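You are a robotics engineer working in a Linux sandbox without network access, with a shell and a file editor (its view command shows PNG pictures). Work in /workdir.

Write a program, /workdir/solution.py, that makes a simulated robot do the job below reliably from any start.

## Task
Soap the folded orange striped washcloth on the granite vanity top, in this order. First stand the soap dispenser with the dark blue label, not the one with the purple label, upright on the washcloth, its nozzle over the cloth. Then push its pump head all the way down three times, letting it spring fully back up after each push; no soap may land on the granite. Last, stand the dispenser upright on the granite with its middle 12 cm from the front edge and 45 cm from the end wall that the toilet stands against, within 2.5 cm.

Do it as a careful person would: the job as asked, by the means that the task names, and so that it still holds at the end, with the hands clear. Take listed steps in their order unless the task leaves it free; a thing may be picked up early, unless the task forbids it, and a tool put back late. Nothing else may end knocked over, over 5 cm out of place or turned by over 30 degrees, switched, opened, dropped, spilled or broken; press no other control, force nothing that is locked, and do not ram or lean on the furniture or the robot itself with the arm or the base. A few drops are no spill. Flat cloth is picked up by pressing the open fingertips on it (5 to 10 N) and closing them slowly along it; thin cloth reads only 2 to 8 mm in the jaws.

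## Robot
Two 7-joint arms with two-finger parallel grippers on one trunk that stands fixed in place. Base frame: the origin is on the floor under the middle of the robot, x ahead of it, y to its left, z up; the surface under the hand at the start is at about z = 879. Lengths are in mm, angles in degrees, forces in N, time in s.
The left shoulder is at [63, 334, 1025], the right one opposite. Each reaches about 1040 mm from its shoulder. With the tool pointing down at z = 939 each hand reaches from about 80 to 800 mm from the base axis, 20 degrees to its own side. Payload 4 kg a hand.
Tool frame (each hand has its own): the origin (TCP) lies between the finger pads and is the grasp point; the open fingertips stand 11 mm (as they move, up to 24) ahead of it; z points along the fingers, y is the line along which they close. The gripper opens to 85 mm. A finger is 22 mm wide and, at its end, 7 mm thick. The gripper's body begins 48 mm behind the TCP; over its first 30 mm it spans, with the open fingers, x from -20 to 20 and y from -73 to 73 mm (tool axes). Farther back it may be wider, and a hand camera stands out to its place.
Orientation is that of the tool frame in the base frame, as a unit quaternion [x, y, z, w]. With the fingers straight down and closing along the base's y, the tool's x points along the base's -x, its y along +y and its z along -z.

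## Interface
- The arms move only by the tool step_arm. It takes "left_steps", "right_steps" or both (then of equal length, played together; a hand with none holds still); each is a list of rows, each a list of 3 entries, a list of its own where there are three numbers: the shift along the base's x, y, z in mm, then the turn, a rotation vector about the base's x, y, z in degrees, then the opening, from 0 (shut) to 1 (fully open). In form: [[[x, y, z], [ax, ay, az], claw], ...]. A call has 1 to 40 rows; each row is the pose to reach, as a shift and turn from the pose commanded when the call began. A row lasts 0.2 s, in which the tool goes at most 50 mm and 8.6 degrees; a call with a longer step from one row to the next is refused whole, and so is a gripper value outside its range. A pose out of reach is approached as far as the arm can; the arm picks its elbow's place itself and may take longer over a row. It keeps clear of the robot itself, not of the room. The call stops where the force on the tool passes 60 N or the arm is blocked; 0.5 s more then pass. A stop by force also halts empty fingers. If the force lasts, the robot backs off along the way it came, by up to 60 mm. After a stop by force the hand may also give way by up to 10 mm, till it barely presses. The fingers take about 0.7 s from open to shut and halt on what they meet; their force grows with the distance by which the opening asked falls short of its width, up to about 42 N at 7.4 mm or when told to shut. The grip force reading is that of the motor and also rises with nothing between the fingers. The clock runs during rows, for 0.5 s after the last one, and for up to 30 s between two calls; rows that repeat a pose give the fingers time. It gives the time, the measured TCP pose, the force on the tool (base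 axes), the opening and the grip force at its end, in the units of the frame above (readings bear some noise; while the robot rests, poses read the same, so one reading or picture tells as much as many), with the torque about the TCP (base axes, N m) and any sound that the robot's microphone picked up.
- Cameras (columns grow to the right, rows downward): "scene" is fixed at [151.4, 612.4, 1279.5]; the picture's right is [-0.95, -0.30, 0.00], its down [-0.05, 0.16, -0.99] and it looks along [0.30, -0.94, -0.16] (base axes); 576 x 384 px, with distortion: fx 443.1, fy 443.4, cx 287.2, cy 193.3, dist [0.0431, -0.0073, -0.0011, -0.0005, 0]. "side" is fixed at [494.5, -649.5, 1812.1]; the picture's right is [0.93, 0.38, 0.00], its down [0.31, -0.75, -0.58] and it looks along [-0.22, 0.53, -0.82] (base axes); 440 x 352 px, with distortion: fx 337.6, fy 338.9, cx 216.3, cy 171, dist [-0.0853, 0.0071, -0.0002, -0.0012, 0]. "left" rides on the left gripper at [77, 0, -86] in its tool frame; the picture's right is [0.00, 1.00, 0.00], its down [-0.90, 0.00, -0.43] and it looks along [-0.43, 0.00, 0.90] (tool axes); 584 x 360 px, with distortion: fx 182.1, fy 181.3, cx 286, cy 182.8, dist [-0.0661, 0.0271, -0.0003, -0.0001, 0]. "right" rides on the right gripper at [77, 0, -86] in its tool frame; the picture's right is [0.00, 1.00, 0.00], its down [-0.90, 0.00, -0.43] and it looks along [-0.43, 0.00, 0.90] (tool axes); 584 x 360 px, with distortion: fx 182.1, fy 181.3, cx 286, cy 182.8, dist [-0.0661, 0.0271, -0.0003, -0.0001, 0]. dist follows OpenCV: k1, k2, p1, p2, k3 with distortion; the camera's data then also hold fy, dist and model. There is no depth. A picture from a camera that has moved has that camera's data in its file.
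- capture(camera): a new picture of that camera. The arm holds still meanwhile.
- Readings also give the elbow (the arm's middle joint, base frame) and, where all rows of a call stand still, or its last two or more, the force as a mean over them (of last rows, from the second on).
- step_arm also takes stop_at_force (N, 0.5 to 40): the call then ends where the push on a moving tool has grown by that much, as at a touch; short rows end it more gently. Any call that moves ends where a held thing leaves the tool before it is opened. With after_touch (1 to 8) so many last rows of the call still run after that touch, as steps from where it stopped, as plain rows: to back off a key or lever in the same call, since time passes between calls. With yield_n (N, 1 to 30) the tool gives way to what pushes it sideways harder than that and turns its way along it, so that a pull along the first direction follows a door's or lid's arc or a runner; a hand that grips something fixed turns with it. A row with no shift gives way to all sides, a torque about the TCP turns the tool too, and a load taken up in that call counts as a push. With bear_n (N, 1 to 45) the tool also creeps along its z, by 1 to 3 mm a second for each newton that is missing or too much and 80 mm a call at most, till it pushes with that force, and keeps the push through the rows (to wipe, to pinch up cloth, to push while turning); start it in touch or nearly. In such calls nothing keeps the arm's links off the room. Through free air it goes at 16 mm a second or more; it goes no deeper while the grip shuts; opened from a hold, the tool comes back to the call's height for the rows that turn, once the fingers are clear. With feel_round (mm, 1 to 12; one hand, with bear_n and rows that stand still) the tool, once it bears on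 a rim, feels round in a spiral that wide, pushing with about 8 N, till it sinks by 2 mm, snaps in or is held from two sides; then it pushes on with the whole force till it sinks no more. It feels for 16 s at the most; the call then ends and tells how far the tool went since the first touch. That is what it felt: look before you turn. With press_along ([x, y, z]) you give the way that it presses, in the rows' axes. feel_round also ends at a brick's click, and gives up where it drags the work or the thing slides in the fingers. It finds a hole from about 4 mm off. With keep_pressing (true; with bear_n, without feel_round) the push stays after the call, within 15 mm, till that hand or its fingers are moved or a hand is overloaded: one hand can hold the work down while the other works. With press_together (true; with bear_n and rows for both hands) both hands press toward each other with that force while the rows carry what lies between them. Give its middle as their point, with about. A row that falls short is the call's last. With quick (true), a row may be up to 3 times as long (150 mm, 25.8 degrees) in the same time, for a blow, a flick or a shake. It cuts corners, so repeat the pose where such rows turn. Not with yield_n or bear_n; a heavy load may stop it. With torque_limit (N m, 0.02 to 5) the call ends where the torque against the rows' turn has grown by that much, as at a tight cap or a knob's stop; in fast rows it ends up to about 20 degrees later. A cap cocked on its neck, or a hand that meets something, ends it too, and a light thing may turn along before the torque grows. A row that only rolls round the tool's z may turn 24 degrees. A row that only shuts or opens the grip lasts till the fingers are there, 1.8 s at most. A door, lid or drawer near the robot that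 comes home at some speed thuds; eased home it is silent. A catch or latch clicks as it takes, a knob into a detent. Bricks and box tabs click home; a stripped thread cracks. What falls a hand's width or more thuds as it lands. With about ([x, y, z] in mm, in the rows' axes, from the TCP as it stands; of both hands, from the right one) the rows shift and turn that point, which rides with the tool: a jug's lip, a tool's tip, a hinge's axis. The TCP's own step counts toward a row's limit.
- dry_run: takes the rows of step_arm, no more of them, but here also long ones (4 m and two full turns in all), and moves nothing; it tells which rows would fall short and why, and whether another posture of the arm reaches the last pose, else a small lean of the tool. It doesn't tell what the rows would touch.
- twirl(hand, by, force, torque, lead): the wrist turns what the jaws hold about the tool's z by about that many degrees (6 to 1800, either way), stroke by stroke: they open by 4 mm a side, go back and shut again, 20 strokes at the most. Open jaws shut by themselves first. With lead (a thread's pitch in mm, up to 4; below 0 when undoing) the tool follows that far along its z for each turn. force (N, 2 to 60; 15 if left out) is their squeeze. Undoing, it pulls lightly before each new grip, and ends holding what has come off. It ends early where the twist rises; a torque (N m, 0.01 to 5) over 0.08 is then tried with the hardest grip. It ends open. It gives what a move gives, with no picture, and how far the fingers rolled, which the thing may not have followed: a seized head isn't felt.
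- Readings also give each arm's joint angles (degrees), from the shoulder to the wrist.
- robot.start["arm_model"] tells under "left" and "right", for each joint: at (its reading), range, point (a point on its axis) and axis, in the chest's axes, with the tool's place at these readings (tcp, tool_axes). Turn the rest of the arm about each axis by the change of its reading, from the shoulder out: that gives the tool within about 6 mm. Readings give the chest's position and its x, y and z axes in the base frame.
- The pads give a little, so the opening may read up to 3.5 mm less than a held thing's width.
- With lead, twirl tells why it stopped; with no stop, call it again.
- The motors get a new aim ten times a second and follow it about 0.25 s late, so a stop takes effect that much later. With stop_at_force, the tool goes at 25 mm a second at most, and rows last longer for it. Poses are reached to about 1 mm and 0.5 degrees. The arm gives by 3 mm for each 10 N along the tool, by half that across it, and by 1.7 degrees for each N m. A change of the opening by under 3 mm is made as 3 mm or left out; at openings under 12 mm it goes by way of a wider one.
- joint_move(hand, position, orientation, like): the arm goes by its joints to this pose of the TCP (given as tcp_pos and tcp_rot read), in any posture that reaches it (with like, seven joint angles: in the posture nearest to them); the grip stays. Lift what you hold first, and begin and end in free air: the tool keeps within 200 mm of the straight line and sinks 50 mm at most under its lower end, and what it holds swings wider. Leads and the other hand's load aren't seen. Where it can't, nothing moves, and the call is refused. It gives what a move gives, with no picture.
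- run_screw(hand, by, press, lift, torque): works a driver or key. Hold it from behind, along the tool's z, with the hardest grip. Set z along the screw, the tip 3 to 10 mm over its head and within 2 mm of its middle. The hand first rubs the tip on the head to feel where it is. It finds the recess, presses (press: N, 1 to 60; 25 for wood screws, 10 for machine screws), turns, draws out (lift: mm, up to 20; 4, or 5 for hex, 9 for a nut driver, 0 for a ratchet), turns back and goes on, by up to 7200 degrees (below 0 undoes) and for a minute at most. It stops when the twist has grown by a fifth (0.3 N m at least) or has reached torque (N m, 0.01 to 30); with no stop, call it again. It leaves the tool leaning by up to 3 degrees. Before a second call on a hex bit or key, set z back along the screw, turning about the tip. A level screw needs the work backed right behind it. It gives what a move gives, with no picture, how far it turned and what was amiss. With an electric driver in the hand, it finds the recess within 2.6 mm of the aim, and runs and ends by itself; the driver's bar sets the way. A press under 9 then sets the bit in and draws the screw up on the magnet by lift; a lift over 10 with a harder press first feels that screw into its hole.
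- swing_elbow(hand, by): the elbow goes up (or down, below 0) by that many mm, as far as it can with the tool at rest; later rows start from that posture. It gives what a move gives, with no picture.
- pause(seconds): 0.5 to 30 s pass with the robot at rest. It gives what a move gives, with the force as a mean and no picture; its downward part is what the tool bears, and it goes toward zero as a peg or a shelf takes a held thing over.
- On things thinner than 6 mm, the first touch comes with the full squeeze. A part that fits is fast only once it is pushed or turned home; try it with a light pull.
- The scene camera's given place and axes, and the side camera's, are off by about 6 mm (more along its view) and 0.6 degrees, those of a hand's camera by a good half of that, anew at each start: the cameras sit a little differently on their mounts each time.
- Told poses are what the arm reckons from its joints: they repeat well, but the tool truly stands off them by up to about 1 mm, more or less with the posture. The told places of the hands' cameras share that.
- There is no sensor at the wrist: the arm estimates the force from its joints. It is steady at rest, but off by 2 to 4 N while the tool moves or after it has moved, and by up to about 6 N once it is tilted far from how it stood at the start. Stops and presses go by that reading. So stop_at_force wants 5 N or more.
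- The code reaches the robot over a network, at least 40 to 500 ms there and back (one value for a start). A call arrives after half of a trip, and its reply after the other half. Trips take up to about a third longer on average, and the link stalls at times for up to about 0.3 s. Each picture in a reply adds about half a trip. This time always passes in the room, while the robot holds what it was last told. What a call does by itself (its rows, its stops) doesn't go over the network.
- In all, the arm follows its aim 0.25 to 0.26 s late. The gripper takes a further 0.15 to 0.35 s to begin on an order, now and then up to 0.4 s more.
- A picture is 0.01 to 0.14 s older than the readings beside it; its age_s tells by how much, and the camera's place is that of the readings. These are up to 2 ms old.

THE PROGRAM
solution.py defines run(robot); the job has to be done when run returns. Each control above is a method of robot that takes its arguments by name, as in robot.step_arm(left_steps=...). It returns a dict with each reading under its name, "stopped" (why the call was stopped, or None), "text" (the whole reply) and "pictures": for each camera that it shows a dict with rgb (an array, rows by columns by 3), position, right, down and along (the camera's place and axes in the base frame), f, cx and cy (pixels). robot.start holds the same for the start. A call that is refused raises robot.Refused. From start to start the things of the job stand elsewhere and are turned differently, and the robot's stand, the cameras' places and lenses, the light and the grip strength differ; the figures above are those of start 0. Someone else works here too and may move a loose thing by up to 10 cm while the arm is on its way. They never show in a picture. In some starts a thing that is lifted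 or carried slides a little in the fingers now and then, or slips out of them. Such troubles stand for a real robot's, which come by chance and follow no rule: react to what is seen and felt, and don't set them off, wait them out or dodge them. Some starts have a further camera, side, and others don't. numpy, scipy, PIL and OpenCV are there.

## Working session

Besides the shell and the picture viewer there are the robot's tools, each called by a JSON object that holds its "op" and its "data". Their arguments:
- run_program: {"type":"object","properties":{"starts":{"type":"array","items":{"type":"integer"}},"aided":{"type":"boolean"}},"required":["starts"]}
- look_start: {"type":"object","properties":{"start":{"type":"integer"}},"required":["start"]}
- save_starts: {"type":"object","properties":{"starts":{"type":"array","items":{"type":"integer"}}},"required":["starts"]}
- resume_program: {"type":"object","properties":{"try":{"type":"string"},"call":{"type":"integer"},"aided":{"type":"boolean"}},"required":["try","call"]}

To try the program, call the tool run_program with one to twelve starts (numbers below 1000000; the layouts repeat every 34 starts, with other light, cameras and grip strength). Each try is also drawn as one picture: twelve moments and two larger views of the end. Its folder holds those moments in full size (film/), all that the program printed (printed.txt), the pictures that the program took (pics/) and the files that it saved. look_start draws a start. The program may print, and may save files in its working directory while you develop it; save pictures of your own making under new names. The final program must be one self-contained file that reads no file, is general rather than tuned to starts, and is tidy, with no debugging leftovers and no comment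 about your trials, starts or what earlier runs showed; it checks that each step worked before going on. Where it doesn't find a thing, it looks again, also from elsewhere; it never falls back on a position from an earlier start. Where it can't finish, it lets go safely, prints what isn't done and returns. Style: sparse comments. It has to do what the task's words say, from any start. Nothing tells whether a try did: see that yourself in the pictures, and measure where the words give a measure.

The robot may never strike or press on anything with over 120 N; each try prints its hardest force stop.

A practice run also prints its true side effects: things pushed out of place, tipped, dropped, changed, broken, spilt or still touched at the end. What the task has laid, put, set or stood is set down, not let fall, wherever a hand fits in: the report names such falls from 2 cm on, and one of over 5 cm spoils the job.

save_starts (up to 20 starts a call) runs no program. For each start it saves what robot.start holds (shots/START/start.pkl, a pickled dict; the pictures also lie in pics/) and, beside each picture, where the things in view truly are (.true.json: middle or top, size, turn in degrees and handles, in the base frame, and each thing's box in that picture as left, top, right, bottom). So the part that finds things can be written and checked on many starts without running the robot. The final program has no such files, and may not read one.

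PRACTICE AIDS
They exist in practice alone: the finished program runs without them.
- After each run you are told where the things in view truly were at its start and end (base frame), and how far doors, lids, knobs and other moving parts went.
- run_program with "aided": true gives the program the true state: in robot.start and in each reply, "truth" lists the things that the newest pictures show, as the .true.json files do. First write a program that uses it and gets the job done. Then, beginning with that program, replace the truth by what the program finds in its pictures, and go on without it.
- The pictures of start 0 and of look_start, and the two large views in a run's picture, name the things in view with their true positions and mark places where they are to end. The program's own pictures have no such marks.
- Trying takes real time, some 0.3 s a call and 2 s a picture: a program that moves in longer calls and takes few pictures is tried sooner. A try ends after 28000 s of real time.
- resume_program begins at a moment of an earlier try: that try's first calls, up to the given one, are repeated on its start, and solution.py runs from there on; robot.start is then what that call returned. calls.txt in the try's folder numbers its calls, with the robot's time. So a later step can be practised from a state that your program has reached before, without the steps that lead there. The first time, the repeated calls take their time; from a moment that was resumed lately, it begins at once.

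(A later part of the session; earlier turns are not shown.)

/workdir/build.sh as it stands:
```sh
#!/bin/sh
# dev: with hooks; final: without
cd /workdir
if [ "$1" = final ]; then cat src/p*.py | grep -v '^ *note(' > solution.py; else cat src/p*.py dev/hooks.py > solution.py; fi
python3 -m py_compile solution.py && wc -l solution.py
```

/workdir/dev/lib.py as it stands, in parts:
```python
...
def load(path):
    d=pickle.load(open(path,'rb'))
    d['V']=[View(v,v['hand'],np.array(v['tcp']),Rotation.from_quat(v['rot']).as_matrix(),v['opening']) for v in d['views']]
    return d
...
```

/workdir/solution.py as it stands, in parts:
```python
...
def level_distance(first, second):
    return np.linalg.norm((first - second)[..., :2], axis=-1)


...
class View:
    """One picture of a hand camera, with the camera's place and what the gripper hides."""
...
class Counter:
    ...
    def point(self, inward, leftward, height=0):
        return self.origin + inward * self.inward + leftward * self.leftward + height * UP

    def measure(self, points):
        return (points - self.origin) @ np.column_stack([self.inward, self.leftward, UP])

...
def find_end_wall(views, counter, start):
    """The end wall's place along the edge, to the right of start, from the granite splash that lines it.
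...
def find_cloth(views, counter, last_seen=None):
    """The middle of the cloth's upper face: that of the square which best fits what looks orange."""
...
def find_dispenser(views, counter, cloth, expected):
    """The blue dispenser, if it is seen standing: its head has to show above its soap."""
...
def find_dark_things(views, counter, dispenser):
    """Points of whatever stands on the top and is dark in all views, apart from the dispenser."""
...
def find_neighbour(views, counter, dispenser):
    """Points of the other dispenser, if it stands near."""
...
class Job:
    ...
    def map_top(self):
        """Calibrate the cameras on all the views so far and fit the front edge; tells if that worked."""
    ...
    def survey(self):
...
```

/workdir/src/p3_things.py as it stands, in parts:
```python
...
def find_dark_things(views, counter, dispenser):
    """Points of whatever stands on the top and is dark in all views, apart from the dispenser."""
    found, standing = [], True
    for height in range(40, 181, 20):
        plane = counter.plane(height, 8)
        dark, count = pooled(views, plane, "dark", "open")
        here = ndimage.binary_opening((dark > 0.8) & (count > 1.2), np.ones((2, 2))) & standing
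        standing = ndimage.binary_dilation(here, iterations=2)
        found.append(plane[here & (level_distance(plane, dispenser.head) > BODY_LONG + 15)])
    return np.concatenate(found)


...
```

{"op": "run_program", "data": {"starts": [1026,1027,1028,1029,1057,1058]}}

```text
start 1026: the program ran to its end; ended at 182 s after 142 calls; force stops 0; side effects: none; picture: runs/036_start1026/film.png
truly, at the start (base frame, mm): blue soap bottle middle [633.0, 169.0, 961.0], turned -145.0 degrees; orange washcloth middle [335.0, -123.0, 890.0], its own corners [[425.0, -21.0, 882.0], [409.0, -18.0, 887.0], [409.0, -15.0, 893.0], [426.0, -37.0, 897.0]], 27% lying open; blue soap pump middle [629.0, 175.0, 1072.0], slid to -0.0 (shut 0.0, open 13.0); vanity top top [390.0, -380.0, 879.0], turned 180.0 degrees; lilac soap pump middle [684.0, 29.0, 1044.0], slid to -0.0 (shut 0.0, open 13.0); mini hair clip jaw middle [465.0, -42.0, 884.0], turned to -0.0 degrees (shut 0.0, open 55.0); mini hair clip jaw middle [500.0, -90.0, 884.0], turned to -0.0 degrees (shut 0.0, open 55.0); tall plastic cup middle [615.0, -76.0, 963.0], turned -125.0 degrees; cold faucet handle middle [677.0, 212.0, 944.0], turned to 0.0 degrees (shut 0.0, open 75.0)
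truly, at the end (base frame, mm): blue soap bottle middle [352.0, -352.0, 961.0], turned -150.0 degrees; orange washcloth middle [335.0, -123.0, 890.0], its own corners [[425.0, -21.0, 882.0], [409.0, -18.0, 887.0], [409.0, -15.0, 893.0], [425.0, -38.0, 897.0]], 27% lying open; blue soap pump middle [348.0, -345.0, 1072.0], slid to -0.0 (shut 0.0, open 13.0); vanity top top [390.0, -380.0, 879.0], turned 180.0 degrees; paper towel roll middle [534.0, -564.0, 1023.0], turned 180.0 degrees; paper towel stand middle [534.0, -564.0, 1040.0], turned -145.0 degrees
truly, parts that move: blue soap pump slides from 0 (shut) to 13 (open) mm: -0 at the start, -0 to 13 on the way, -0 at the end; lilac soap pump slides from 0 (shut) to 13 (open) mm: -0 at the start, -0 to -0 on the way, -0 at the end; mini hair clip jaw turns from 0 (shut) to 55 (open) degrees: -0 at the start, -0 to -0 on the way, -0 at the end; mini hair clip jaw turns from 0 (shut) to 55 (open) degrees: -0 at the start, -0 to -0 on the way, -0 at the end; cold faucet handle turns from 0 (shut) to 75 (open) degrees: 0 at the start, 0 to 0 on the way, -0 at the end; bathroom spray trigger turns from 0 (shut) to 22 (open) degrees: -0 at the start, -0 to -0 on the way, -0 at the end; hot faucet handle turns from 0 (shut) to 75 (open) degrees: 0 at the start, 0 to 0 on the way, 0 at the end; sink drain lift rod slides from 0 (shut) to 24 (open) mm: -0 at the start, -0 to -0 on the way, -0 at the end
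Done: the cloth is soaped and the dispenser stands at its place.

start 1027: the program ran to its end; ended at 167 s after 142 calls; force stops 0; side effects: none; picture: runs/036_start1027/film.png
truly, at the start (base frame, mm): blue soap bottle middle [652.0, 115.0, 961.0], turned -145.0 degrees; orange washcloth middle [335.0, -123.0, 890.0], its own corners [[425.0, -21.0, 882.0], [409.0, -18.0, 887.0], [409.0, -15.0, 893.0], [426.0, -37.0, 897.0]], 27% lying open; blue soap pump middle [648.0, 121.0, 1072.0], slid to -0.0 (shut 0.0, open 13.0); vanity top top [390.0, -380.0, 879.0], turned 180.0 degrees; wipes tub lid middle [457.0, 677.0, 1094.0], turned to -0.0 degrees (shut 0.0, open 120.0); bathroom spray trigger middle [544.0, 568.0, 1087.0], turned to -0.0 degrees (shut 0.0, open 22.0); wipes tub middle [458.0, 677.0, 984.0], turned -80.0 degrees; glass spray trigger middle [662.0, 614.0, 1115.0], turned to -0.0 degrees (shut 0.0, open 22.0); bathroom spray middle [563.0, 600.0, 1009.0], turned -30.0 degrees; tall plastic cup middle [615.0, -76.0, 963.0], turned -125.0 degrees; glass spray middle [674.0, 650.0, 1023.0], turned -20.0 degrees
truly, at the end (base frame, mm): blue soap bottle middle [349.0, -350.0, 961.0], turned -156.0 degrees; orange washcloth middle [335.0, -123.0, 890.0], its own corners [[425.0, -21.0, 882.0], [409.0, -18.0, 887.0], [409.0, -15.0, 893.0], [426.0, -38.0, 897.0]], 27% lying open; blue soap pump middle [346.0, -343.0, 1072.0], slid to -0.0 (shut 0.0, open 13.0); vanity top top [390.0, -380.0, 879.0], turned 180.0 degrees; paper towel roll middle [534.0, -564.0, 1023.0], turned 180.0 degrees; paper towel stand middle [534.0, -564.0, 1040.0], turned -145.0 degrees
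truly, parts that move: blue soap pump slides from 0 (shut) to 13 (open) mm: -0 at the start, -0 to 13 on the way, -0 at the end; wipes tub lid turns from 0 (shut) to 120 (open) degrees: -0 at the start, -0 to -0 on the way, -0 at the end; bathroom spray trigger turns from 0 (shut) to 22 (open) degrees: -0 at the start, -0 to -0 on the way, -0 at the end; glass spray trigger turns from 0 (shut) to 22 (open) degrees: -0 at the start, -0 to -0 on the way, -0 at the end; hot faucet handle turns from 0 (shut) to 75 (open) degrees: 0 at the start, 0 to 0 on the way, 0 at the end; cold faucet handle turns from 0 (shut) to 75 (open) degrees: 0 at the start, 0 to 0 on the way, 0 at the end; sink drain lift rod slides from 0 (shut) to 24 (open) mm: -0 at the start, -0 to -0 on the way, -0 at the end; lilac soap pump slides from 0 (shut) to 13 (open) mm: -0 at the start, -0 to -0 on the way, -0 at the end
Done: the cloth is soaped and the dispenser stands at its place.

start 1028: the program ran to its end; ended at 169 s after 140 calls; force stops 0; side effects: none; picture: runs/036_start1028/film.png
truly, at the start (base frame, mm): blue soap bottle middle [702.0, 115.0, 961.0], turned -145.0 degrees; orange washcloth middle [385.0, -123.0, 890.0], its own corners [[475.0, -21.0, 882.0], [459.0, -18.0, 887.0], [459.0, -15.0, 893.0], [476.0, -37.0, 897.0]], 27% lying open; blue soap pump middle [698.0, 121.0, 1072.0], slid to -0.0 (shut 0.0, open 13.0); vanity top top [440.0, -380.0, 879.0], turned 180.0 degrees; lilac soap pump middle [734.0, 29.0, 1044.0], slid to -0.0 (shut 0.0, open 13.0); tall plastic cup middle [665.0, -76.0, 963.0], turned -125.0 degrees
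truly, at the end (base frame, mm): blue soap bottle middle [400.0, -350.0, 961.0], turned -163.0 degrees; orange washcloth middle [385.0, -123.0, 890.0], its own corners [[475.0, -21.0, 882.0], [459.0, -18.0, 887.0], [459.0, -15.0, 893.0], [476.0, -38.0, 897.0]], 27% lying open; blue soap pump middle [398.0, -343.0, 1072.0], slid to -0.0 (shut 0.0, open 13.0); vanity top top [440.0, -380.0, 879.0], turned 180.0 degrees; paper towel roll middle [584.0, -564.0, 1023.0], turned 180.0 degrees; paper towel stand middle [584.0, -564.0, 1040.0], turned -145.0 degrees; bathroom outlet test button middle [356.0, -793.0, 1146.0], slid to -0.0 (shut 0.0, open 3.0); bathroom outlet reset button middle [339.0, -793.0, 1146.0], slid to -0.0 (shut 0.0, open 3.0); lilac soap pump middle [734.0, 29.0, 1044.0], slid to -0.0 (shut 0.0, open 13.0); cold faucet handle middle [727.0, 212.0, 944.0], turned to 0.0 degrees (shut 0.0, open 75.0)
truly, parts that move: blue soap pump slides from 0 (shut) to 13 (open) mm: -0 at the start, -0 to 13 on the way, -0 at the end; lilac soap pump slides from 0 (shut) to 13 (open) mm: -0 at the start, -0 to -0 on the way, -0 at the end; bathroom spray trigger turns from 0 (shut) to 22 (open) degrees: -0 at the start, -0 to -0 on the way, -0 at the end; hot faucet handle turns from 0 (shut) to 75 (open) degrees: 0 at the start, 0 to 0 on the way, 0 at the end; cold faucet handle turns from 0 (shut) to 75 (open) degrees: 0 at the start, 0 to 0 on the way, 0 at the end; wipes tub lid turns from 0 (shut) to 120 (open) degrees: -0 at the start, -0 to -0 on the way, -0 at the end; glass spray trigger turns from 0 (shut) to 22 (open) degrees: -0 at the start, -0 to -0 on the way, -0 at the end; sink drain lift rod slides from 0 (shut) to 24 (open) mm: -0 at the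 start, -0 to -0 on the way, -0 at the end
Done: the cloth is soaped and the dispenser stands at its place.

start 1029: the program ran to its end; ended at 187 s after 142 calls; force stops 0; side effects: none; picture: runs/036_start1029/film.png
truly, at the start (base frame, mm): blue soap bottle middle [652.0, 165.0, 961.0], turned -145.0 degrees; orange washcloth middle [335.0, -73.0, 890.0], its own corners [[425.0, 29.0, 882.0], [409.0, 32.0, 887.0], [409.0, 35.0, 893.0], [426.0, 13.0, 897.0]], 27% lying open; blue soap pump middle [648.0, 171.0, 1072.0], slid to -0.0 (shut 0.0, open 13.0); vanity top top [390.0, -330.0, 879.0], turned 180.0 degrees; lilac soap pump middle [684.0, 79.0, 1044.0], slid to -0.0 (shut 0.0, open 13.0); tall plastic cup middle [615.0, -26.0, 963.0], turned -125.0 degrees; paper towel roll middle [534.0, -514.0, 1023.0], turned 180.0 degrees
truly, at the end (base frame, mm): blue soap bottle middle [351.0, -302.0, 961.0], turned -160.0 degrees; orange washcloth middle [335.0, -73.0, 890.0], its own corners [[425.0, 29.0, 882.0], [409.0, 32.0, 887.0], [409.0, 35.0, 893.0], [426.0, 12.0, 897.0]], 27% lying open; blue soap pump middle [348.0, -294.0, 1072.0], slid to -0.0 (shut 0.0, open 13.0); vanity top top [390.0, -330.0, 879.0], turned 180.0 degrees; paper towel roll middle [534.0, -514.0, 1023.0], turned 180.0 degrees; paper towel stand middle [534.0, -514.0, 1040.0], turned -145.0 degrees; lilac soap pump middle [684.0, 79.0, 1044.0], slid to -0.0 (shut 0.0, open 13.0); cold faucet handle middle [677.0, 262.0, 944.0], turned to 0.0 degrees (shut 0.0, open 75.0)
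truly, parts that move: blue soap pump slides from 0 (shut) to 13 (open) mm: -0 at the start, -0 to 13 on the way, -0 at the end; lilac soap pump slides from 0 (shut) to 13 (open) mm: -0 at the start, -0 to -0 on the way, -0 at the end; cold faucet handle turns from 0 (shut) to 75 (open) degrees: 0 at the start, 0 to 0 on the way, 0 at the end; bathroom spray trigger turns from 0 (shut) to 22 (open) degrees: -0 at the start, -0 to -0 on the way, -0 at the end; hot faucet handle turns from 0 (shut) to 75 (open) degrees: 0 at the start, 0 to 0 on the way, 0 at the end; sink drain lift rod slides from 0 (shut) to 24 (open) mm: -0 at the start, -0 to -0 on the way, -0 at the end; wipes tub lid turns from 0 (shut) to 120 (open) degrees: -0 at the start, -0 to -0 on the way, -0 at the end; glass spray trigger turns from 0 (shut) to 22 (open) degrees: -0 at the start, -0 to -0 on the way, -0 at the end
Done: the cloth is soaped and the dispenser stands at its place.

start 1057: the program ran to its end; ended at 170 s after 132 calls; force stops 0; side effects: none; picture: runs/036_start1057/film.png
truly, at the start (base frame, mm): blue soap bottle middle [770.0, 251.0, 961.0], turned -100.0 degrees; orange washcloth middle [783.0, 44.0, 890.0], its own corners [[775.0, 179.0, 882.0], [762.0, 171.0, 887.0], [759.0, 173.0, 893.0], [787.0, 169.0, 897.0]], 27% lying open; blue soap pump middle [762.0, 252.0, 1072.0], slid to -0.0 (shut 0.0, open 13.0); vanity top top [1004.0, -99.0, 879.0], turned -135.0 degrees
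truly, at the end (base frame, mm): blue soap bottle middle [953.0, -103.0, 961.0], turned -175.0 degrees; orange washcloth middle [783.0, 44.0, 890.0], its own corners [[775.0, 179.0, 882.0], [761.0, 171.0, 887.0], [759.0, 172.0, 893.0], [787.0, 168.0, 897.0]], 27% lying open; blue soap pump middle [952.0, -95.0, 1072.0], slid to -0.0 (shut 0.0, open 13.0); vanity top top [1004.0, -99.0, 879.0], turned -135.0 degrees; lilac soap pump middle [923.0, 398.0, 1044.0], slid to -0.0 (shut 0.0, open 13.0); cold faucet handle middle [789.0, 523.0, 944.0], turned to 0.0 degrees (shut 0.0, open 75.0); paper towel roll middle [1236.0, -127.0, 1023.0], turned -135.0 degrees; tall plastic cup middle [948.0, 275.0, 963.0], turned -80.0 degrees; sink drain lift rod middle [766.0, 590.0, 951.0], slid to -0.0 (shut 0.0, open 24.0); lilac soap bottle middle [931.0, 399.0, 947.0], turned -85.0 degrees; hot faucet handle middle [698.0, 613.0, 944.0], turned to 0.0 degrees (shut 0.0, open 75.0); paper towel stand middle [1236.0, -127.0, 1040.0], turned -100.0 degrees
truly, parts that move: blue soap pump slides from 0 (shut) to 13 (open) mm: -0 at the start, -0 to 10.9 on the way, -0 at the end; bathroom spray trigger turns from 0 (shut) to 22 (open) degrees: -0 at the start, -0 to -0 on the way, -0 at the end; hot faucet handle turns from 0 (shut) to 75 (open) degrees: 0 at the start, 0 to 0 on the way, 0 at the end; glass spray trigger turns from 0 (shut) to 22 (open) degrees: -0 at the start, -0 to -0 on the way, -0 at the end; wipes tub lid turns from 0 (shut) to 120 (open) degrees: -0 at the start, -0 to -0 on the way, -0 at the end; cold faucet handle turns from 0 (shut) to 75 (open) degrees: 0 at the start, 0 to 0 on the way, 0 at the end; sink drain lift rod slides from 0 (shut) to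 24 (open) mm: -0 at the start, -0 to -0 on the way, -0 at the end; lilac soap pump slides from 0 (shut) to 13 (open) mm: -0 at the start, -0 to -0 on the way, -0 at the end
Done: the cloth is soaped and the dispenser stands at its place.

start 1058: the program ran to its end; ended at 159 s after 141 calls; force stops 0; side effects: none; picture: runs/036_start1058/film.png
truly, at the start (base frame, mm): blue soap bottle middle [682.0, 176.0, 961.0], turned -145.0 degrees; orange washcloth middle [335.0, -73.0, 890.0], its own corners [[425.0, 29.0, 882.0], [409.0, 32.0, 887.0], [409.0, 35.0, 893.0], [426.0, 13.0, 897.0]], 27% lying open; blue soap pump middle [678.0, 181.0, 1072.0], slid to -0.0 (shut 0.0, open 13.0); vanity top top [390.0, -330.0, 879.0], turned 180.0 degrees; lilac soap pump middle [684.0, 79.0, 1044.0], slid to -0.0 (shut 0.0, open 13.0); mini hair clip jaw middle [465.0, 8.0, 884.0], turned to -0.0 degrees (shut 0.0, open 55.0); tall plastic cup middle [615.0, -26.0, 963.0], turned -125.0 degrees
truly, at the end (base frame, mm): blue soap bottle middle [350.0, -300.0, 961.0], turned -149.0 degrees; orange washcloth middle [335.0, -73.0, 890.0], its own corners [[425.0, 29.0, 882.0], [409.0, 32.0, 887.0], [409.0, 35.0, 893.0], [426.0, 12.0, 897.0]], 27% lying open; blue soap pump middle [346.0, -293.0, 1072.0], slid to -0.0 (shut 0.0, open 13.0); vanity top top [390.0, -330.0, 879.0], turned 180.0 degrees; paper towel roll middle [534.0, -514.0, 1023.0], turned 180.0 degrees; paper towel stand middle [534.0, -514.0, 1040.0], turned -145.0 degrees; lilac soap pump middle [684.0, 79.0, 1044.0], slid to -0.0 (shut 0.0, open 13.0); mini hair clip jaw middle [465.0, 8.0, 884.0], turned to -0.0 degrees (shut 0.0, open 55.0); cold faucet handle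 middle [677.0, 262.0, 944.0], turned to 0.1 degrees (shut 0.0, open 75.0)
truly, parts that move: blue soap pump slides from 0 (shut) to 13 (open) mm: -0 at the start, -0 to 13 on the way, -0 at the end; lilac soap pump slides from 0 (shut) to 13 (open) mm: -0 at the start, -0 to -0 on the way, -0 at the end; mini hair clip jaw turns from 0 (shut) to 55 (open) degrees: -0 at the start, -0 to -0 on the way, -0 at the end; cold faucet handle turns from 0 (shut) to 75 (open) degrees: 0.1 at the start, 0.1 to 0.1 on the way, 0.1 at the end; bathroom spray trigger turns from 0 (shut) to 22 (open) degrees: -0 at the start, -0 to -0 on the way, -0 at the end; hot faucet handle turns from 0 (shut) to 75 (open) degrees: 0 at the start, 0 to 0 on the way, 0 at the end; sink drain lift rod slides from 0 (shut) to 24 (open) mm: -0 at the start, -0 to -0 on the way, -0 at the end; glass spray trigger turns from 0 (shut) to 22 (open) degrees: -0 at the start, -0 to -0 on the way, -0 at the end
Done: the cloth is soaped and the dispenser stands at its place.
```

View /workdir/runs/033_start1022/film.png

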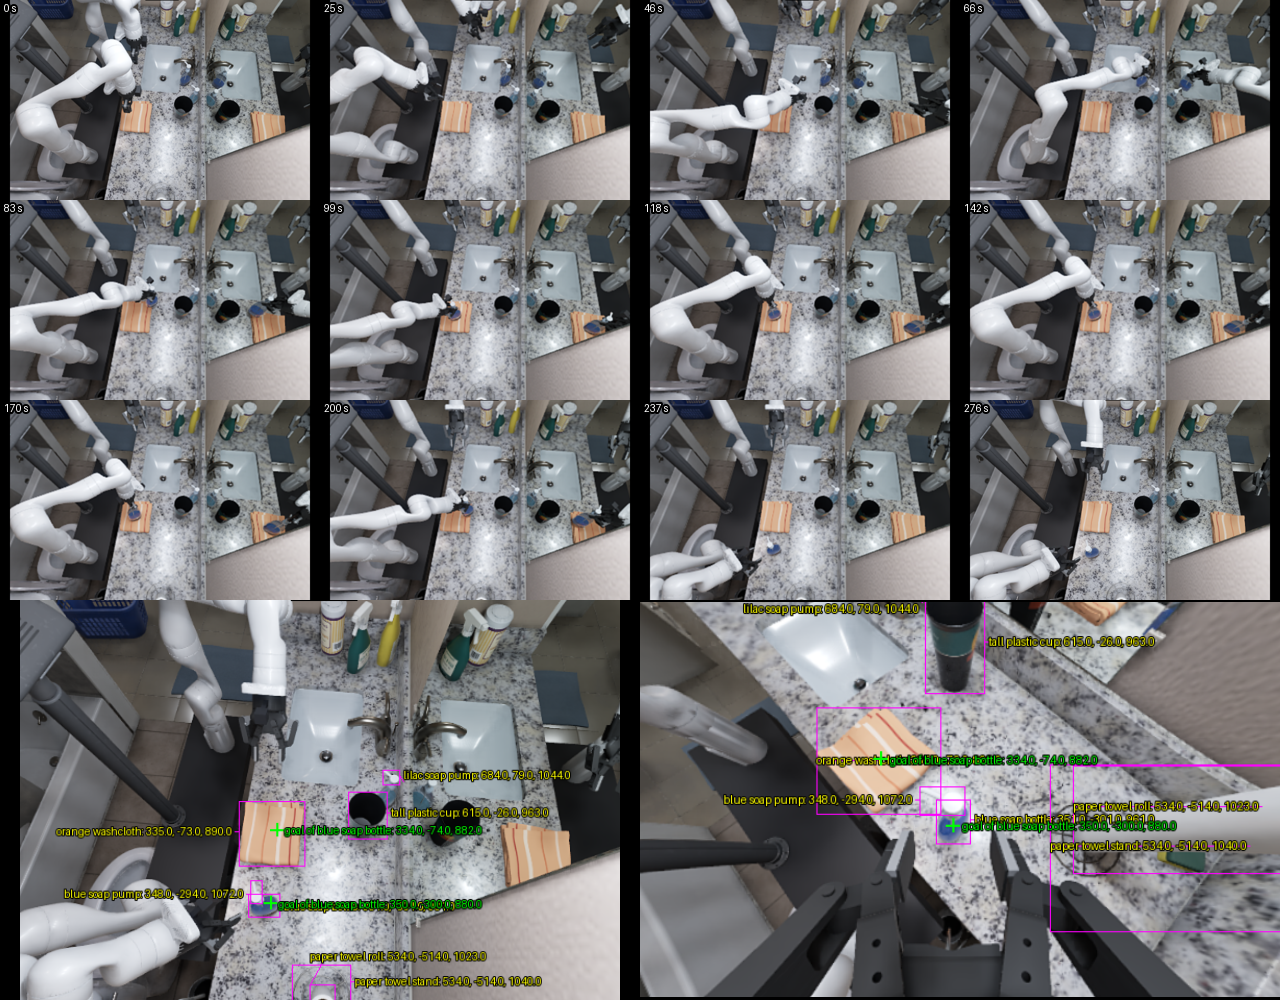

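```bash
cd /workdir && python - <<'EOF'
import glob, re
from PIL import Image, ImageDraw
runs = sorted(glob.glob('runs/033_start*') + glob.glob('runs/036_start*'))
W, H = 256, 170
sheet = Image.new('RGB', (W*6, H*6))
for k, r in enumerate(runs):
    frames = sorted(glob.glob(r + '/film/*.png'))
    for j, i in enumerate((6, 8, 11)):
        im = Image.open(frames[i]).convert('RGB').resize((W, H), Image.LANCZOS)
        ImageDraw.Draw(im).text((3, 3), r[-4:] + ' ' + frames[i].split('_')[-1][:-4], fill='yellow')
        sheet.paste(im, ((k % 2 * 3 + j) * W, k // 2 * H))
sheet.save('pics/final_sheet.png')
EOF
awk '{print $4}' runs/033_start1022/calls.txt | uniq -c | awk '{printf "%s×%s ", $1, $2}'; echo; awk 'NR>1{d=$2-p; if(d>5) print $0, d} {p=$2}' runs/033_start1022/calls.txt; grep pause runs/036_start1057/calls.txt
```

```text
1×joint_move 1×step_arm 1×joint_move 1×step_arm 2×capture 1×dry_run 1×step_arm 1×capture 1×dry_run 1×step_arm 1×capture 1×dry_run 1×step_arm 1×capture 1×dry_run 1×step_arm 1×dry_run 1×step_arm 4×capture 1×dry_run 1×step_arm 1×dry_run 2×step_arm 2×capture 3×step_arm 1×capture 1×step_arm 1×capture 1×step_arm 1×capture 1×step_arm 1×capture 1×step_arm 1×capture 1×step_arm 1×capture 1×step_arm 1×capture 1×step_arm 1×capture 1×step_arm 1×capture 1×step_arm 1×capture 1×step_arm 1×capture 1×step_arm 1×capture 1×step_arm 3×capture 3×step_arm 2×capture 1×dry_run 3×step_arm 2×capture 10×step_arm 1×pause 2×capture 10×step_arm 1×pause 2×capture 10×step_arm 1×pause 2×dry_run 1×step_arm 1×dry_run 3×step_arm 2×capture 3×step_arm 1×capture 1×step_arm 1×capture 1×step_arm 1×capture 1×step_arm 1×capture 1×step_arm 1×capture 1×step_arm 1×capture 1×step_arm 1×capture 1×step_arm 1×capture 1×step_arm 1×capture 1×step_arm 1×capture 1×step_arm 1×capture 1×step_arm 1×capture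 1×step_arm 1×capture 3×step_arm 2×capture 1×dry_run 1×step_arm 1×dry_run 1×step_arm 2×capture 3×step_arm 1×capture 1×step_arm 1×capture 1×step_arm 1×capture 1×step_arm 1×capture 1×step_arm 1×capture 1×step_arm 1×capture 3×step_arm 2×capture 1×step_arm 
3 17.9 s joint_move 8.2
146 233.1 s step_arm 8.4
73 96.3 s pause
87 117.3 s pause
101 137.9 s pause
```

View /workdir/pics/final_sheet.png

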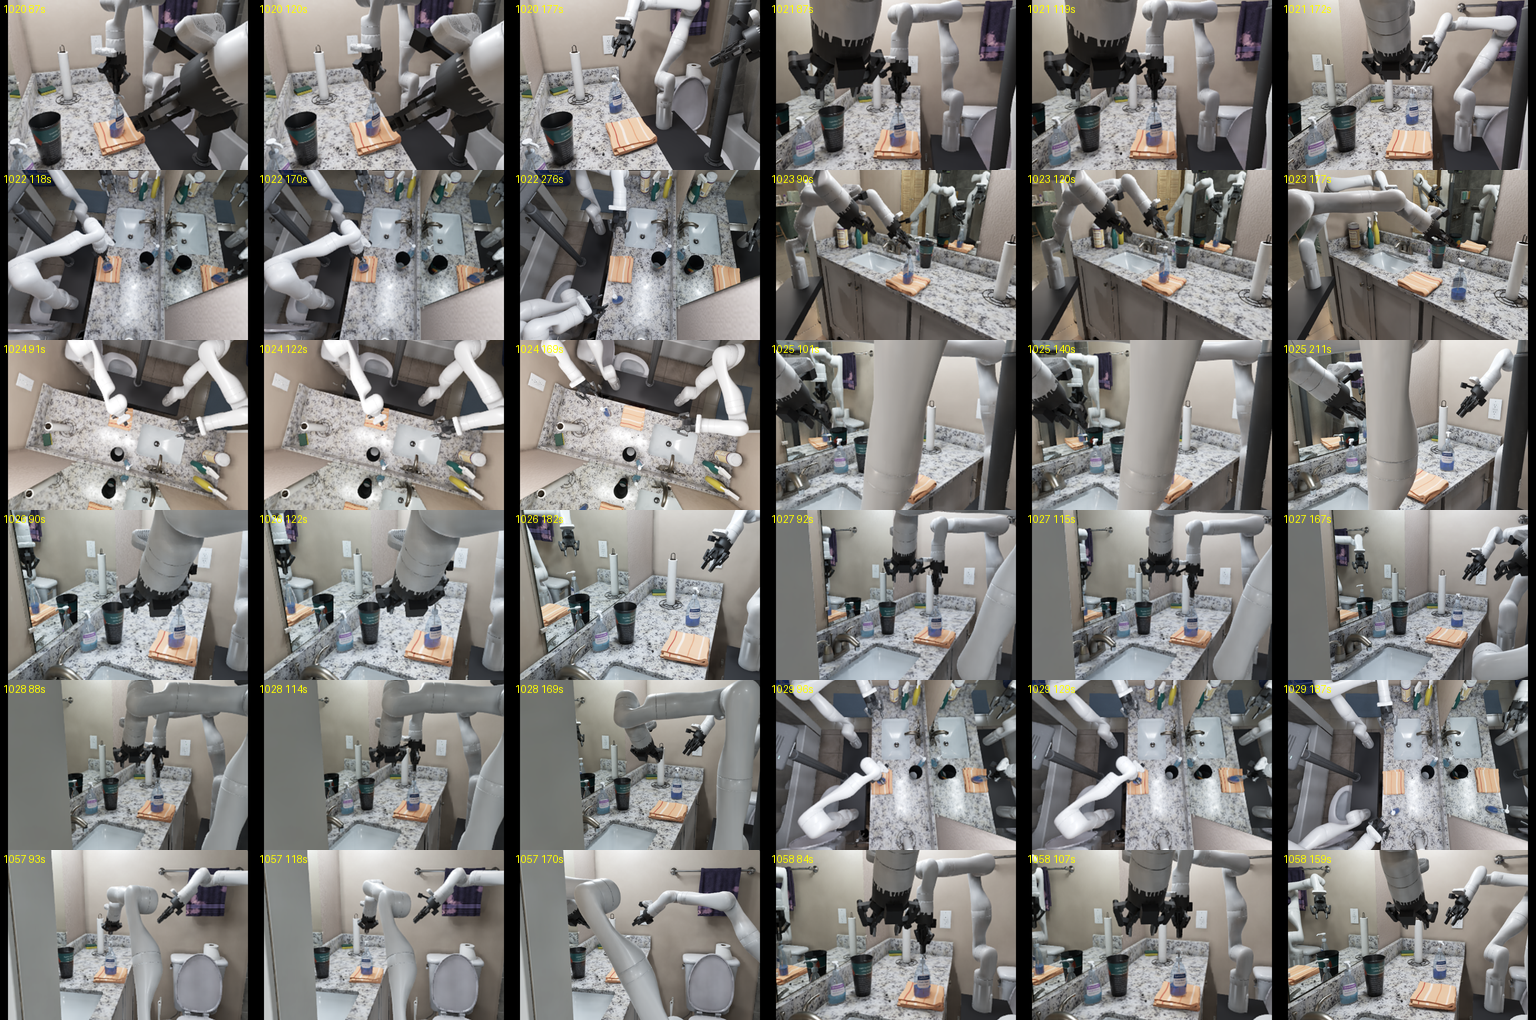

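```bash
cd /workdir && python - <<'EOF'
import glob, json
from PIL import Image, ImageDraw
fs = sorted(glob.glob('runs/033_start1022/pics/*_right.png'))
fs = fs[-27:]
W, H = 170, 190
sheet = Image.new('RGB', (W*9, H*3))
for k, f in enumerate(fs):
    im = Image.open(f).convert('RGB').crop((201, 90, 371, 280))
    j = json.load(open(f[:-4] + '.json'))
    p = j.get('position')
    ImageDraw.Draw(im).text((2, 2), f.split('/')[-1][:3] + ' ' + ' '.join('%.0f' % v for v in p), fill='red')
    sheet.paste(im, (k % 9 * W, k // 9 * H))
sheet.save('pics/s1022.png')
EOF
```

```text
(no output)
```

View /workdir/pics/s1022.png

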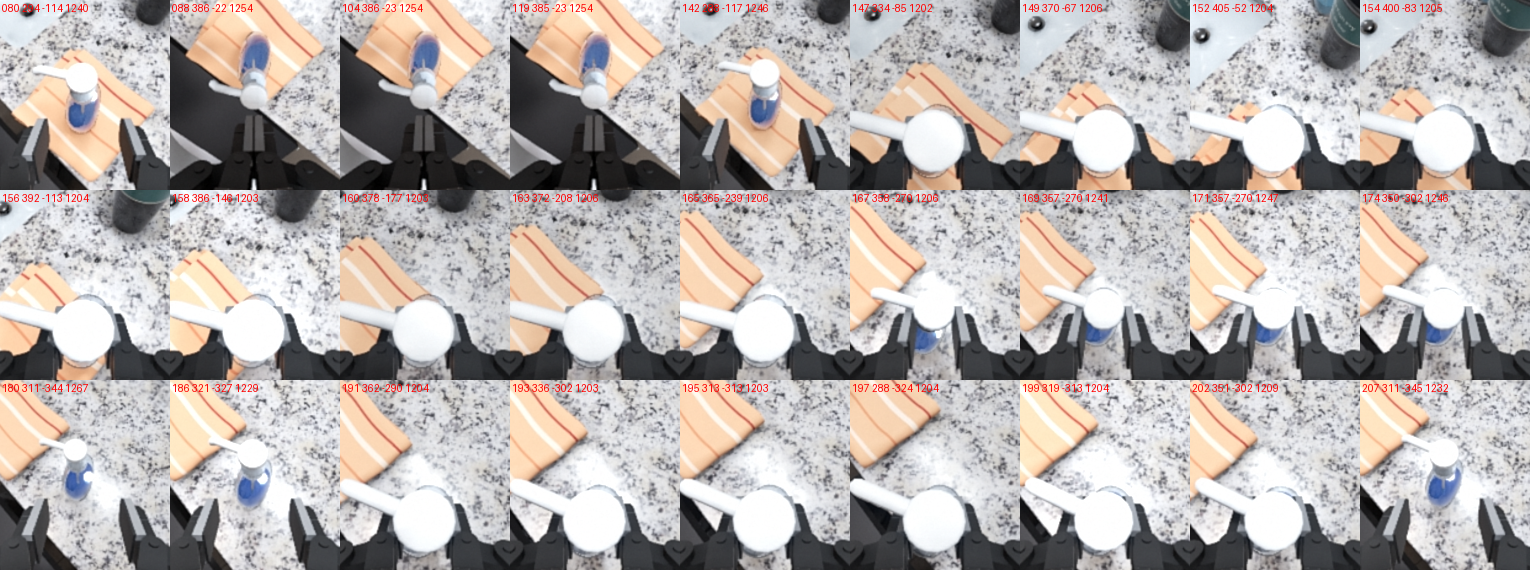

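```bash
cd /workdir && cat runs/033_start1022/pics/080_right.json; echo; ls runs/033_start1022/pics | grep png | head -24 | tr '\n' ' '; echo; cat dev/hooks.py; grep -n "note(" src/*.py | cut -c1-200
```

```text
{"position": [293.9, -113.6, 1240.5], "right": [0.6897, -0.7241, 0.0015], "down": [-0.7002, -0.6676, -0.253], "along": [0.1842, 0.1735, -0.9675], "f": 182.1, "cx": 286.0, "cy": 182.8, "fy": 181.3, "dist": [-0.0661, 0.0271, -0.0003, -0.0001, 0], "model": "radial", "age_s": 0.019}
000_left.png 000_right.png 000_scene.png 000_side.png 007_left.png 008_right.png 012_right.png 015_right.png 019_right.png 025_left.png 026_right.png 027_left.png 028_right.png 036_left.png 037_right.png 042_right.png 045_right.png 047_right.png 050_right.png 052_right.png 054_right.png 057_right.png 059_right.png 062_right.png 

# ---- development hooks ----
import pickle as _pickle, traceback as _tb, time as _time
_L = []
_S = dict(truth={}, rel=None, t=0, events=[], views=[], errs=[])
def note(*a):
    _L.append('   ' + ' '.join(f'{x:.2f}' if isinstance(x, (float, np.floating)) else str(x) for x in a))
def _event(s):
    _S['events'].append(f"t={_S['t']:.0f} {s}"); _L.append('!! ' + s)
class _Proxy:
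    def __init__(self, robot):
        self._r = robot; self.start = robot.start; self.Refused = robot.Refused; self._see(robot.start); self.n = 0; self.last = robot.start
    def _see(self, r, hand=None):
        for t in r.get('truth') or []:
            n = t['name']; old = _S['truth'].get(n); _S['truth'][n] = t
            if old is None or 'centre' not in t or 'clip' in n or n == 'blue soap pump': continue
            d = np.array(t['centre']) - old['centre']
            if n == 'blue soap bottle':
                held = [h for h in HANDS if self.last[h + '_grip_force'] > 10 and 5 < self.last[h + '_opening'] < 60]
                if held and hand:
                    p = np.array(self.last[held[0] + '_tcp_pos']); R = Rotation.from_quat(self.last[held[0] + '_tcp_rot']).as_matrix()
                    az = bearing(R[:, 1]) + 90; c = t['centre'] - p
                    rel = np.array([c @ heading(az), c @ heading(az + 90), c[2], wrap(t['yaw'] - az), t['tilt']])
                    if _S['rel'] is not None and abs(rel - _S['rel']).max() > 2.5: _event(f'slide {np.round(rel - _S["rel"], 0).tolist()}')
                    if _S['rel'] is None: note('rel', *rel)
                    _S['rel'] = rel; continue
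                if held: continue
                if _S['rel'] is not None: _S['rel'] = None; note('released', t['centre'], t['yaw'], t['tilt']); continue
            if np.linalg.norm(d[:2]) > 3.5 or abs(d[2]) > 11: _event(f"moved {n} {d.tolist()} yaw {old.get('yaw')}>{t.get('yaw')} tilt {t.get('tilt')}")
    def __getattr__(self, name):
        def call(**k):
            try: r = getattr(self._r, name)(**k)
            except self.Refused as e: _event(f'refused {name} {e}'); raise
            self.n += 1
            hand = k.get('hand') or k.get('camera') or ('left' if 'left_steps' in k else 'right')
            if name == 'capture': _L.append(f'{self.n} capture {hand}')
            elif name == 'dry_run':
                if 'would fall short' in r['text']: _L.append(f'{self.n} dry {hand} ' + r['text'][:300].replace('\n', ' '))
            else:
                self.last = r; _S['t'] = r['time_s']
                _L.append(f"{self.n} {name} {hand} t={r['time_s']} p={r[hand + '_tcp_pos']} F={r[hand + '_force']} o={r[hand + '_opening']}/{r[hand + '_grip_force']} q={np.round(r[hand + '_joint angles']).astype(int).tolist()} {(r['stopped'] or '')[30:70]}")
                for t in r.get('truth') or []:
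                    if t['name'] == 'blue soap pump' and (t['now'] > 0.2 or _S.get('down')):
                        _L[-1] += f" PUMP {t['now']}"; _S['down'] = t['now'] > 0.2
                        _S.setdefault('pump', []).append((t['now'], r[hand + '_force'][2]))
                extra = [x for x in r['text'].split('\n') if x and not x.startswith(('left_', 'right_', 'chest', 'time_s')) and 'as much as was asked' not in x and 'joints allow' not in x]
                if extra: _event(str(extra)[:260])
            self._see(r, None if name == 'capture' else hand)
            return r
        return call
_view0 = Arms.view
def _view(self, hand, picture=None):
    picture = picture or self.robot.capture(camera=hand)['pictures'][hand]
    _S['views'].append(dict(picture, hand=hand, tcp=self.now[hand + '_tcp_pos'], rot=self.now[hand + '_tcp_rot'], opening=self.opening(hand), truth=dict(_S['truth']), t=_S['t']))
    return _view0(self, hand, picture)
Arms.view = _view
def _wrap(cls, name, after=None):
    f = getattr(cls, name)
    def g(self, *a, **k):
        _L.append(f'> {name} {[np.round(x).tolist() if isinstance(x, (np.ndarray, float)) else x for x in a]} {k or ""}')
        r = f(self, *a, **k)
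        if after: after(self, r)
        return r
    setattr(cls, name, g)
def _true_goal():
    V = _S['truth'].get('vanity top')
    return V and np.array(V['top']) - 40 * heading(V['yaw'] - 180.) + 30 * heading(V['yaw'] - 90.)
def _located(job, r):
    T = _S['truth']; p = T.get('blue soap pump'); b = T.get('blue soap bottle')
    if r: _event('had to look again')
    if p and b:
        e = job.dispenser.head - p['handles'][0] + [0, 0, 3]; n = wrap(job.dispenser.nozzle - b['yaw'] + 90); c = (job.cloth - T['orange washcloth']['centre'])[:2]
        note('ERR head', *e, 'nozzle', n, 'cloth', *c); _S['errs'].append([np.linalg.norm(e[:2]), abs(e[2]), abs(n), np.linalg.norm(c)])
_wrap(Job, 'locate', _located)
def _still(job, r):
    a, b = map(float, [x for x in _L if x.startswith('   still')][-1].split()[1:]); _S.setdefault('still', []).append([a, a / b])
    if not r: _event('not still there')
    else: _located(job, False)
_wrap(Job, 'still_there', _still)
def _held(job, r):
    a = [float(x) for x in _L[-1].split()[1:]]; hand = [h for h in HANDS if job.arms.holds(h)][0]
    true = held_foot(job.arms, hand)[2] + 82 - _S['truth']['blue soap bottle']['centre'][2] if 'blue soap bottle' in _S['truth'] else a[0]
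    _L[-1] += f' true {true:.1f}'; _S.setdefault('held', []).append([a[1], -abs(a[0] - max(true, 0))])
_wrap(Job, 'check_hold', _held)
_wrap(Job, 'choose_grasp', lambda j, r: (note('grasp', *r), _S.setdefault('plans', []).append(f'{r[0][0]}{r[1]:.0f}/{r[2]}/{r[3]:.0f}')))
_wrap(Job, 'choose_push', lambda j, r: (note('push', *r), _S.__setitem__('push', f'{r[0][0]}{r[1]:.0f}/{r[2]}')))
_wrap(Job, 'map_top', lambda j, r: note('top', j.top, j.cameras and {h: (np.round(c[0], 2).tolist(), c[1].astype(int).tolist(), round(c[2], 2)) for h, c in j.cameras.items()}, j.counter))
for _n in ('pick', 'carry', 'set_down', 'let_go', 'stroke', 'watch', 'look_for_wall', 'withdraw'): _wrap(Job, _n)
_init0 = Job.__init__
def _init(self, robot): _init0(self, robot); _S['job'] = self
Job.__init__ = _init
_run0 = run
def run(robot):
    t0 = _time.process_time()
    try: _run0(_Proxy(robot))
    except Exception: print(_tb.format_exc()[-900:])
    job = _S['job']; g = _true_goal()
    s = f"plans {_S.get('plans')} {_S.get('push')} cpu {_time.process_time() - t0:.0f} mem {__import__('resource').getrusage(0).ru_maxrss // 1000} trust {job.cameras and [round(float(c[2]), 2) for c in job.cameras.values()]}"
    if g is not None and job.goal is not None and _S['errs']:
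        s += f" goal {np.round(job.goal - g).astype(int).tolist()} end {np.round(_S['truth']['blue soap bottle']['centre'] - g)[:2].tolist()} maxerr {np.round(np.max(_S['errs'], 0), 1).tolist()}"
    P = np.array(_S.get('pump', [(0, 0)])); mid = P[(P[:, 0] > 5) & (P[:, 0] < 12.5)]
    s += f" bottoms {int(((P[1:, 0] > 12.8) & (P[:-1, 0] <= 12.8)).sum())} at {np.median(mid[:, 1] / (mid[:, 0] + 3) * 16) if len(mid) else 0:.0f}N max {P[:, 1].max():.0f}N still {np.round(np.min(_S.get('still', [[0, 0]]), 0), 1).tolist()} held {np.round(np.min(_S.get('held', [[0, 0]]), 0), 1).tolist()}"
    print(s); print('\n'.join(_S['events'][:14]))
    open('log.txt', 'w').write('\n'.join(_L) + '\n')
    _pickle.dump(dict(views=_S['views'], truth=_S['truth'], obstacles=job.obstacles, goal=job.goal, cloth=job.cloth, cameras=job.cameras, top=job.top, counter=job.counter and (job.counter.origin, job.counter.angle)), open('views.pkl', 'wb'))
src/p2_counter.py:91:    note("wall", scores.max(), ends[scores.argmax()], places[scores.argmax()])
src/p3_things.py:32:    note("cloth", score.max())
src/p3_things.py:47:    note("soap", *np.sort(score[peaks]))
src/p3_things.py:71:    note("head", scores.max(), *centre)
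src/p3_things.py:85:    note("slid", down[scores.argmax()], (steps[0] - steps[1:].mean(0))[scores.argmax()], forward[scores.argmax()])
src/p3_things.py:101:    note("nozzle", angles[scores.argmax()], scores.max(), scores[abs(wrap(angles - angles[scores.argmax()])) > 30].max())
src/p6_job.py:130:        note("still", here, around)
src/p6_job.py:296:        note("stroke", travel, bottomed, lagging, np.round(depths, 1).tolist(), np.round(forces).tolist())
```

```bash
cd /workdir && cat > dev/t30.py <<'EOF'
"""Replay the survey of unaided runs from their pictures; cache what the planner gets."""
import sys, glob, json, pickle, os
sys.path.insert(0, '/workdir')
import numpy as np
from PIL import Image
from multiprocessing import Pool
import solution as S
M = np.array([[0, 1, 0], [-0.9026, 0, -0.4305], [-0.4305, 0, 0.9026]])
def view(f):
    j = json.load(open(f[:-4] + '.json')); j['rgb'] = np.array(Image.open(f).convert('RGB'))
    axes = np.array([j[k] for k in ('right', 'down', 'along')]).T @ M
    return S.View(j, f.split('_')[-1][:-4], np.array(j['position']) - axes @ [77, 0, -86], axes, 85 if '/000_' in f else 50)
def replay(r):
    fs = sorted(glob.glob(r + '/pics/*_left.png') + glob.glob(r + '/pics/*_right.png'))
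    n = [int(os.path.basename(f)[:3]) for f in fs]
    k = next(i for i in range(2, len(n)) if n[i + 3] == n[i] + 3)
    job = S.Job.__new__(S.Job); job.views = [view(f) for f in fs[:k + 2]]; job.top, job.cameras = S.TOP_GUESS, None
    job.map_top(); job.map_top()
    cloth = S.find_cloth(job.views, job.counter)
    wall = S.find_end_wall(job.views, job.counter, job.counter.measure(cloth)[1])
    d = S.find_dispenser(job.views[-2:], job.counter, cloth, None)
    out = dict(counter=job.counter, cloth=cloth, goal=job.counter.point(120, wall + 450), dispenser=d,
               dark=S.find_dark_things(job.views, job.counter, d), neighbour=S.find_neighbour(job.views, job.counter, d))
    pickle.dump(out, open(r + '/survey.pkl', 'wb'))
    return r, out
if __name__ == '__main__':
    runs = sorted(sum((glob.glob(f'/workdir/runs/{a}*') for a in sys.argv[1:]), []))
    for r, o in Pool(3).imap(replay, runs):
        m = o['counter'].measure(o['dark']); front = m[m[:, 0] < 200]
        print(r[-13:], 'dark', len(m), 'front', len(front), front.size and (front.min(0).round().tolist(), front.max(0).round().tolist()),
              'near cloth/goal', [int(S.level_distance(np.concatenate([o['dark'], o['neighbour']]), o[k]).min(initial=999)) for k in ('cloth', 'goal')])
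EOF
nproc; time python dev/t30.py 033_ 036_
```

```text
2
033_start1020 dark 4350 front 492 ([-0.0, -176.0, 40.0], [24.0, 568.0, 180.0]) near cloth/goal [91, 208]multiprocessing.pool.RemoteTraceback: 
"""
Traceback (most recent call last):
  File "/workdir/dev/t30.py", line 16, in replay
    k = next(i for i in range(2, len(n)) if n[i + 3] == n[i] + 3)
  File "/workdir/dev/t30.py", line 16, in <genexpr>
    k = next(i for i in range(2, len(n)) if n[i + 3] == n[i] + 3)
                                            ~^^^^^^^
IndexError: list index out of range
"""

The above exception was the direct cause of the following exception:

Traceback (most recent call last):
  File "/workdir/dev/t30.py", line 28, in <module>
    for r, o in Pool(3).imap(replay, runs):
                ~~~~~~~~~~~~^^^^^^^^^^^^^^
IndexError: list index out of range

real	0m10.593s
user	0m18.539s
sys	0m2.204s
```

```bash
cd /workdir && python - <<'EOF'
s = open('dev/t30.py').read()
s = s.replace("""    n = [int(os.path.basename(f)[:3]) for f in fs]
    k = next(i for i in range(2, len(n)) if n[i + 3] == n[i] + 3)
""", """    n = np.array([json.load(open(f[:-4] + '.json'))['position'] for f in fs])
    k = next(i for i in range(2, len(n)) if 'left' in fs[i] and abs(n[i:i + 2] - n[i + 2:i + 4]).max() < 1)
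""").replace('Pool(3)', 'Pool(2)')
open('dev/t30.py', 'w').write(s)
EOF
time python dev/t30.py 033_ 036_ 2>&1 | tail -20
```

```text
033_start1020 dark 4350 front 492 ([-0.0, -176.0, 40.0], [24.0, 568.0, 180.0]) near cloth/goal [91, 208]
033_start1021 dark 3383 front 372 ([-0.0, -184.0, 40.0], [16.0, 144.0, 180.0]) near cloth/goal [98, 161]
033_start1022 dark 3390 front 612 ([-0.0, -304.0, 40.0], [176.0, 752.0, 180.0]) near cloth/goal [90, 110]
033_start1023 dark 3530 front 132 ([152.0, 232.0, 40.0], [192.0, 336.0, 120.0]) near cloth/goal [218, 333]
033_start1024 dark 1929 front 416 ([-0.0, -168.0, 40.0], [16.0, 304.0, 180.0]) near cloth/goal [97, 175]
033_start1025 dark 2466 front 100 ([-0.0, -88.0, 40.0], [8.0, 8.0, 180.0]) near cloth/goal [98, 241]
036_start1026 dark 2546 front 200 ([-0.0, -208.0, 40.0], [8.0, -48.0, 160.0]) near cloth/goal [97, 182]
036_start1027 dark 2311 front 43 ([-0.0, -112.0, 40.0], [32.0, 920.0, 80.0]) near cloth/goal [99, 261]
036_start1028 dark 4202 front 18 ([80.0, 656.0, 40.0], [176.0, 784.0, 60.0]) near cloth/goal [231, 326]
036_start1029 dark 2967 front 74 ([-0.0, -96.0, 40.0], [176.0, 752.0, 180.0]) near cloth/goal [99, 234]
036_start1057 dark 3264 front 202 ([96.0, 232.0, 40.0], [192.0, 344.0, 160.0]) near cloth/goal [227, 325]
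036_start1058 dark 2875 front 52 ([-0.0, -64.0, 40.0], [176.0, 744.0, 160.0]) near cloth/goal [100, 262]
real	0m36.753s
user	1m4.966s
sys	0m7.344s
```

```bash
cd /workdir && ls src && python - <<'EOF'
p = 'src/p3_things.py'
s = open(p).read()
old = '''    """Points of whatever stands on the top and is dark in all views, apart from the dispenser."""
    found, standing = [], True
    for height in range(40, 181, 20):
        plane = counter.plane(height, 8)
'''
new = '''    """Points of whatever stands on the top and is dark in all views, apart from the dispenser."""
    found, standing = [], True
    for height in range(40, 181, 20):
        # Over the strip along the front edge, it is the floor behind that looks dark.
        plane = counter.plane(height, 8)[8:]
'''
assert old in s
open(p, 'w').write(s.replace(old, new))
import glob
files = sorted(glob.glob('src/p*.py'))
for f in files[:-1]:
    t = open(f).read().rstrip('\n') + '\n'
    open(f, 'w').write(t)
for f in files[1:]:
    t = '\n\n' + open(f).read().lstrip('\n')
    open(f, 'w').write(t)
EOF
./build.sh final && diff dev/final_v1.py solution.py; cp solution.py dev/final_v2.py; python dev/t30.py 033_ 036_ 2>&1 | tail -20
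```

```text
p0_head.py
p1_view.py
p2_counter.py
p3_things.py
p4_arms.py
p5_plan.py
p6_job.py
1024 solution.py
323a324
> 
450c451,452
<         plane = counter.plane(height, 8)
---
>         # Over the strip along the front edge, it is the floor behind that looks dark.
>         plane = counter.plane(height, 8)[8:]
468a471
> 
033_start1020 dark 3858 front 0 0 near cloth/goal [231, 327]
033_start1021 dark 3011 front 0 0 near cloth/goal [233, 331]
033_start1022 dark 2784 front 6 ([168.0, 736.0, 40.0], [176.0, 752.0, 40.0]) near cloth/goal [231, 325]
033_start1023 dark 3530 front 132 ([152.0, 232.0, 40.0], [192.0, 336.0, 120.0]) near cloth/goal [218, 333]
033_start1024 dark 1513 front 0 0 near cloth/goal [233, 338]
033_start1025 dark 2366 front 0 0 near cloth/goal [231, 326]
036_start1026 dark 2346 front 0 0 near cloth/goal [233, 328]
036_start1027 dark 2268 front 0 0 near cloth/goal [230, 325]
036_start1028 dark 4202 front 18 ([80.0, 656.0, 40.0], [176.0, 784.0, 60.0]) near cloth/goal [231, 326]
036_start1029 dark 2897 front 4 ([168.0, 744.0, 40.0], [176.0, 752.0, 40.0]) near cloth/goal [231, 326]
036_start1057 dark 3264 front 202 ([96.0, 232.0, 40.0], [192.0, 344.0, 160.0]) near cloth/goal [227, 325]
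036_start1058 dark 2827 front 4 ([168.0, 736.0, 40.0], [176.0, 744.0, 40.0]) near cloth/goal [231, 332]
```

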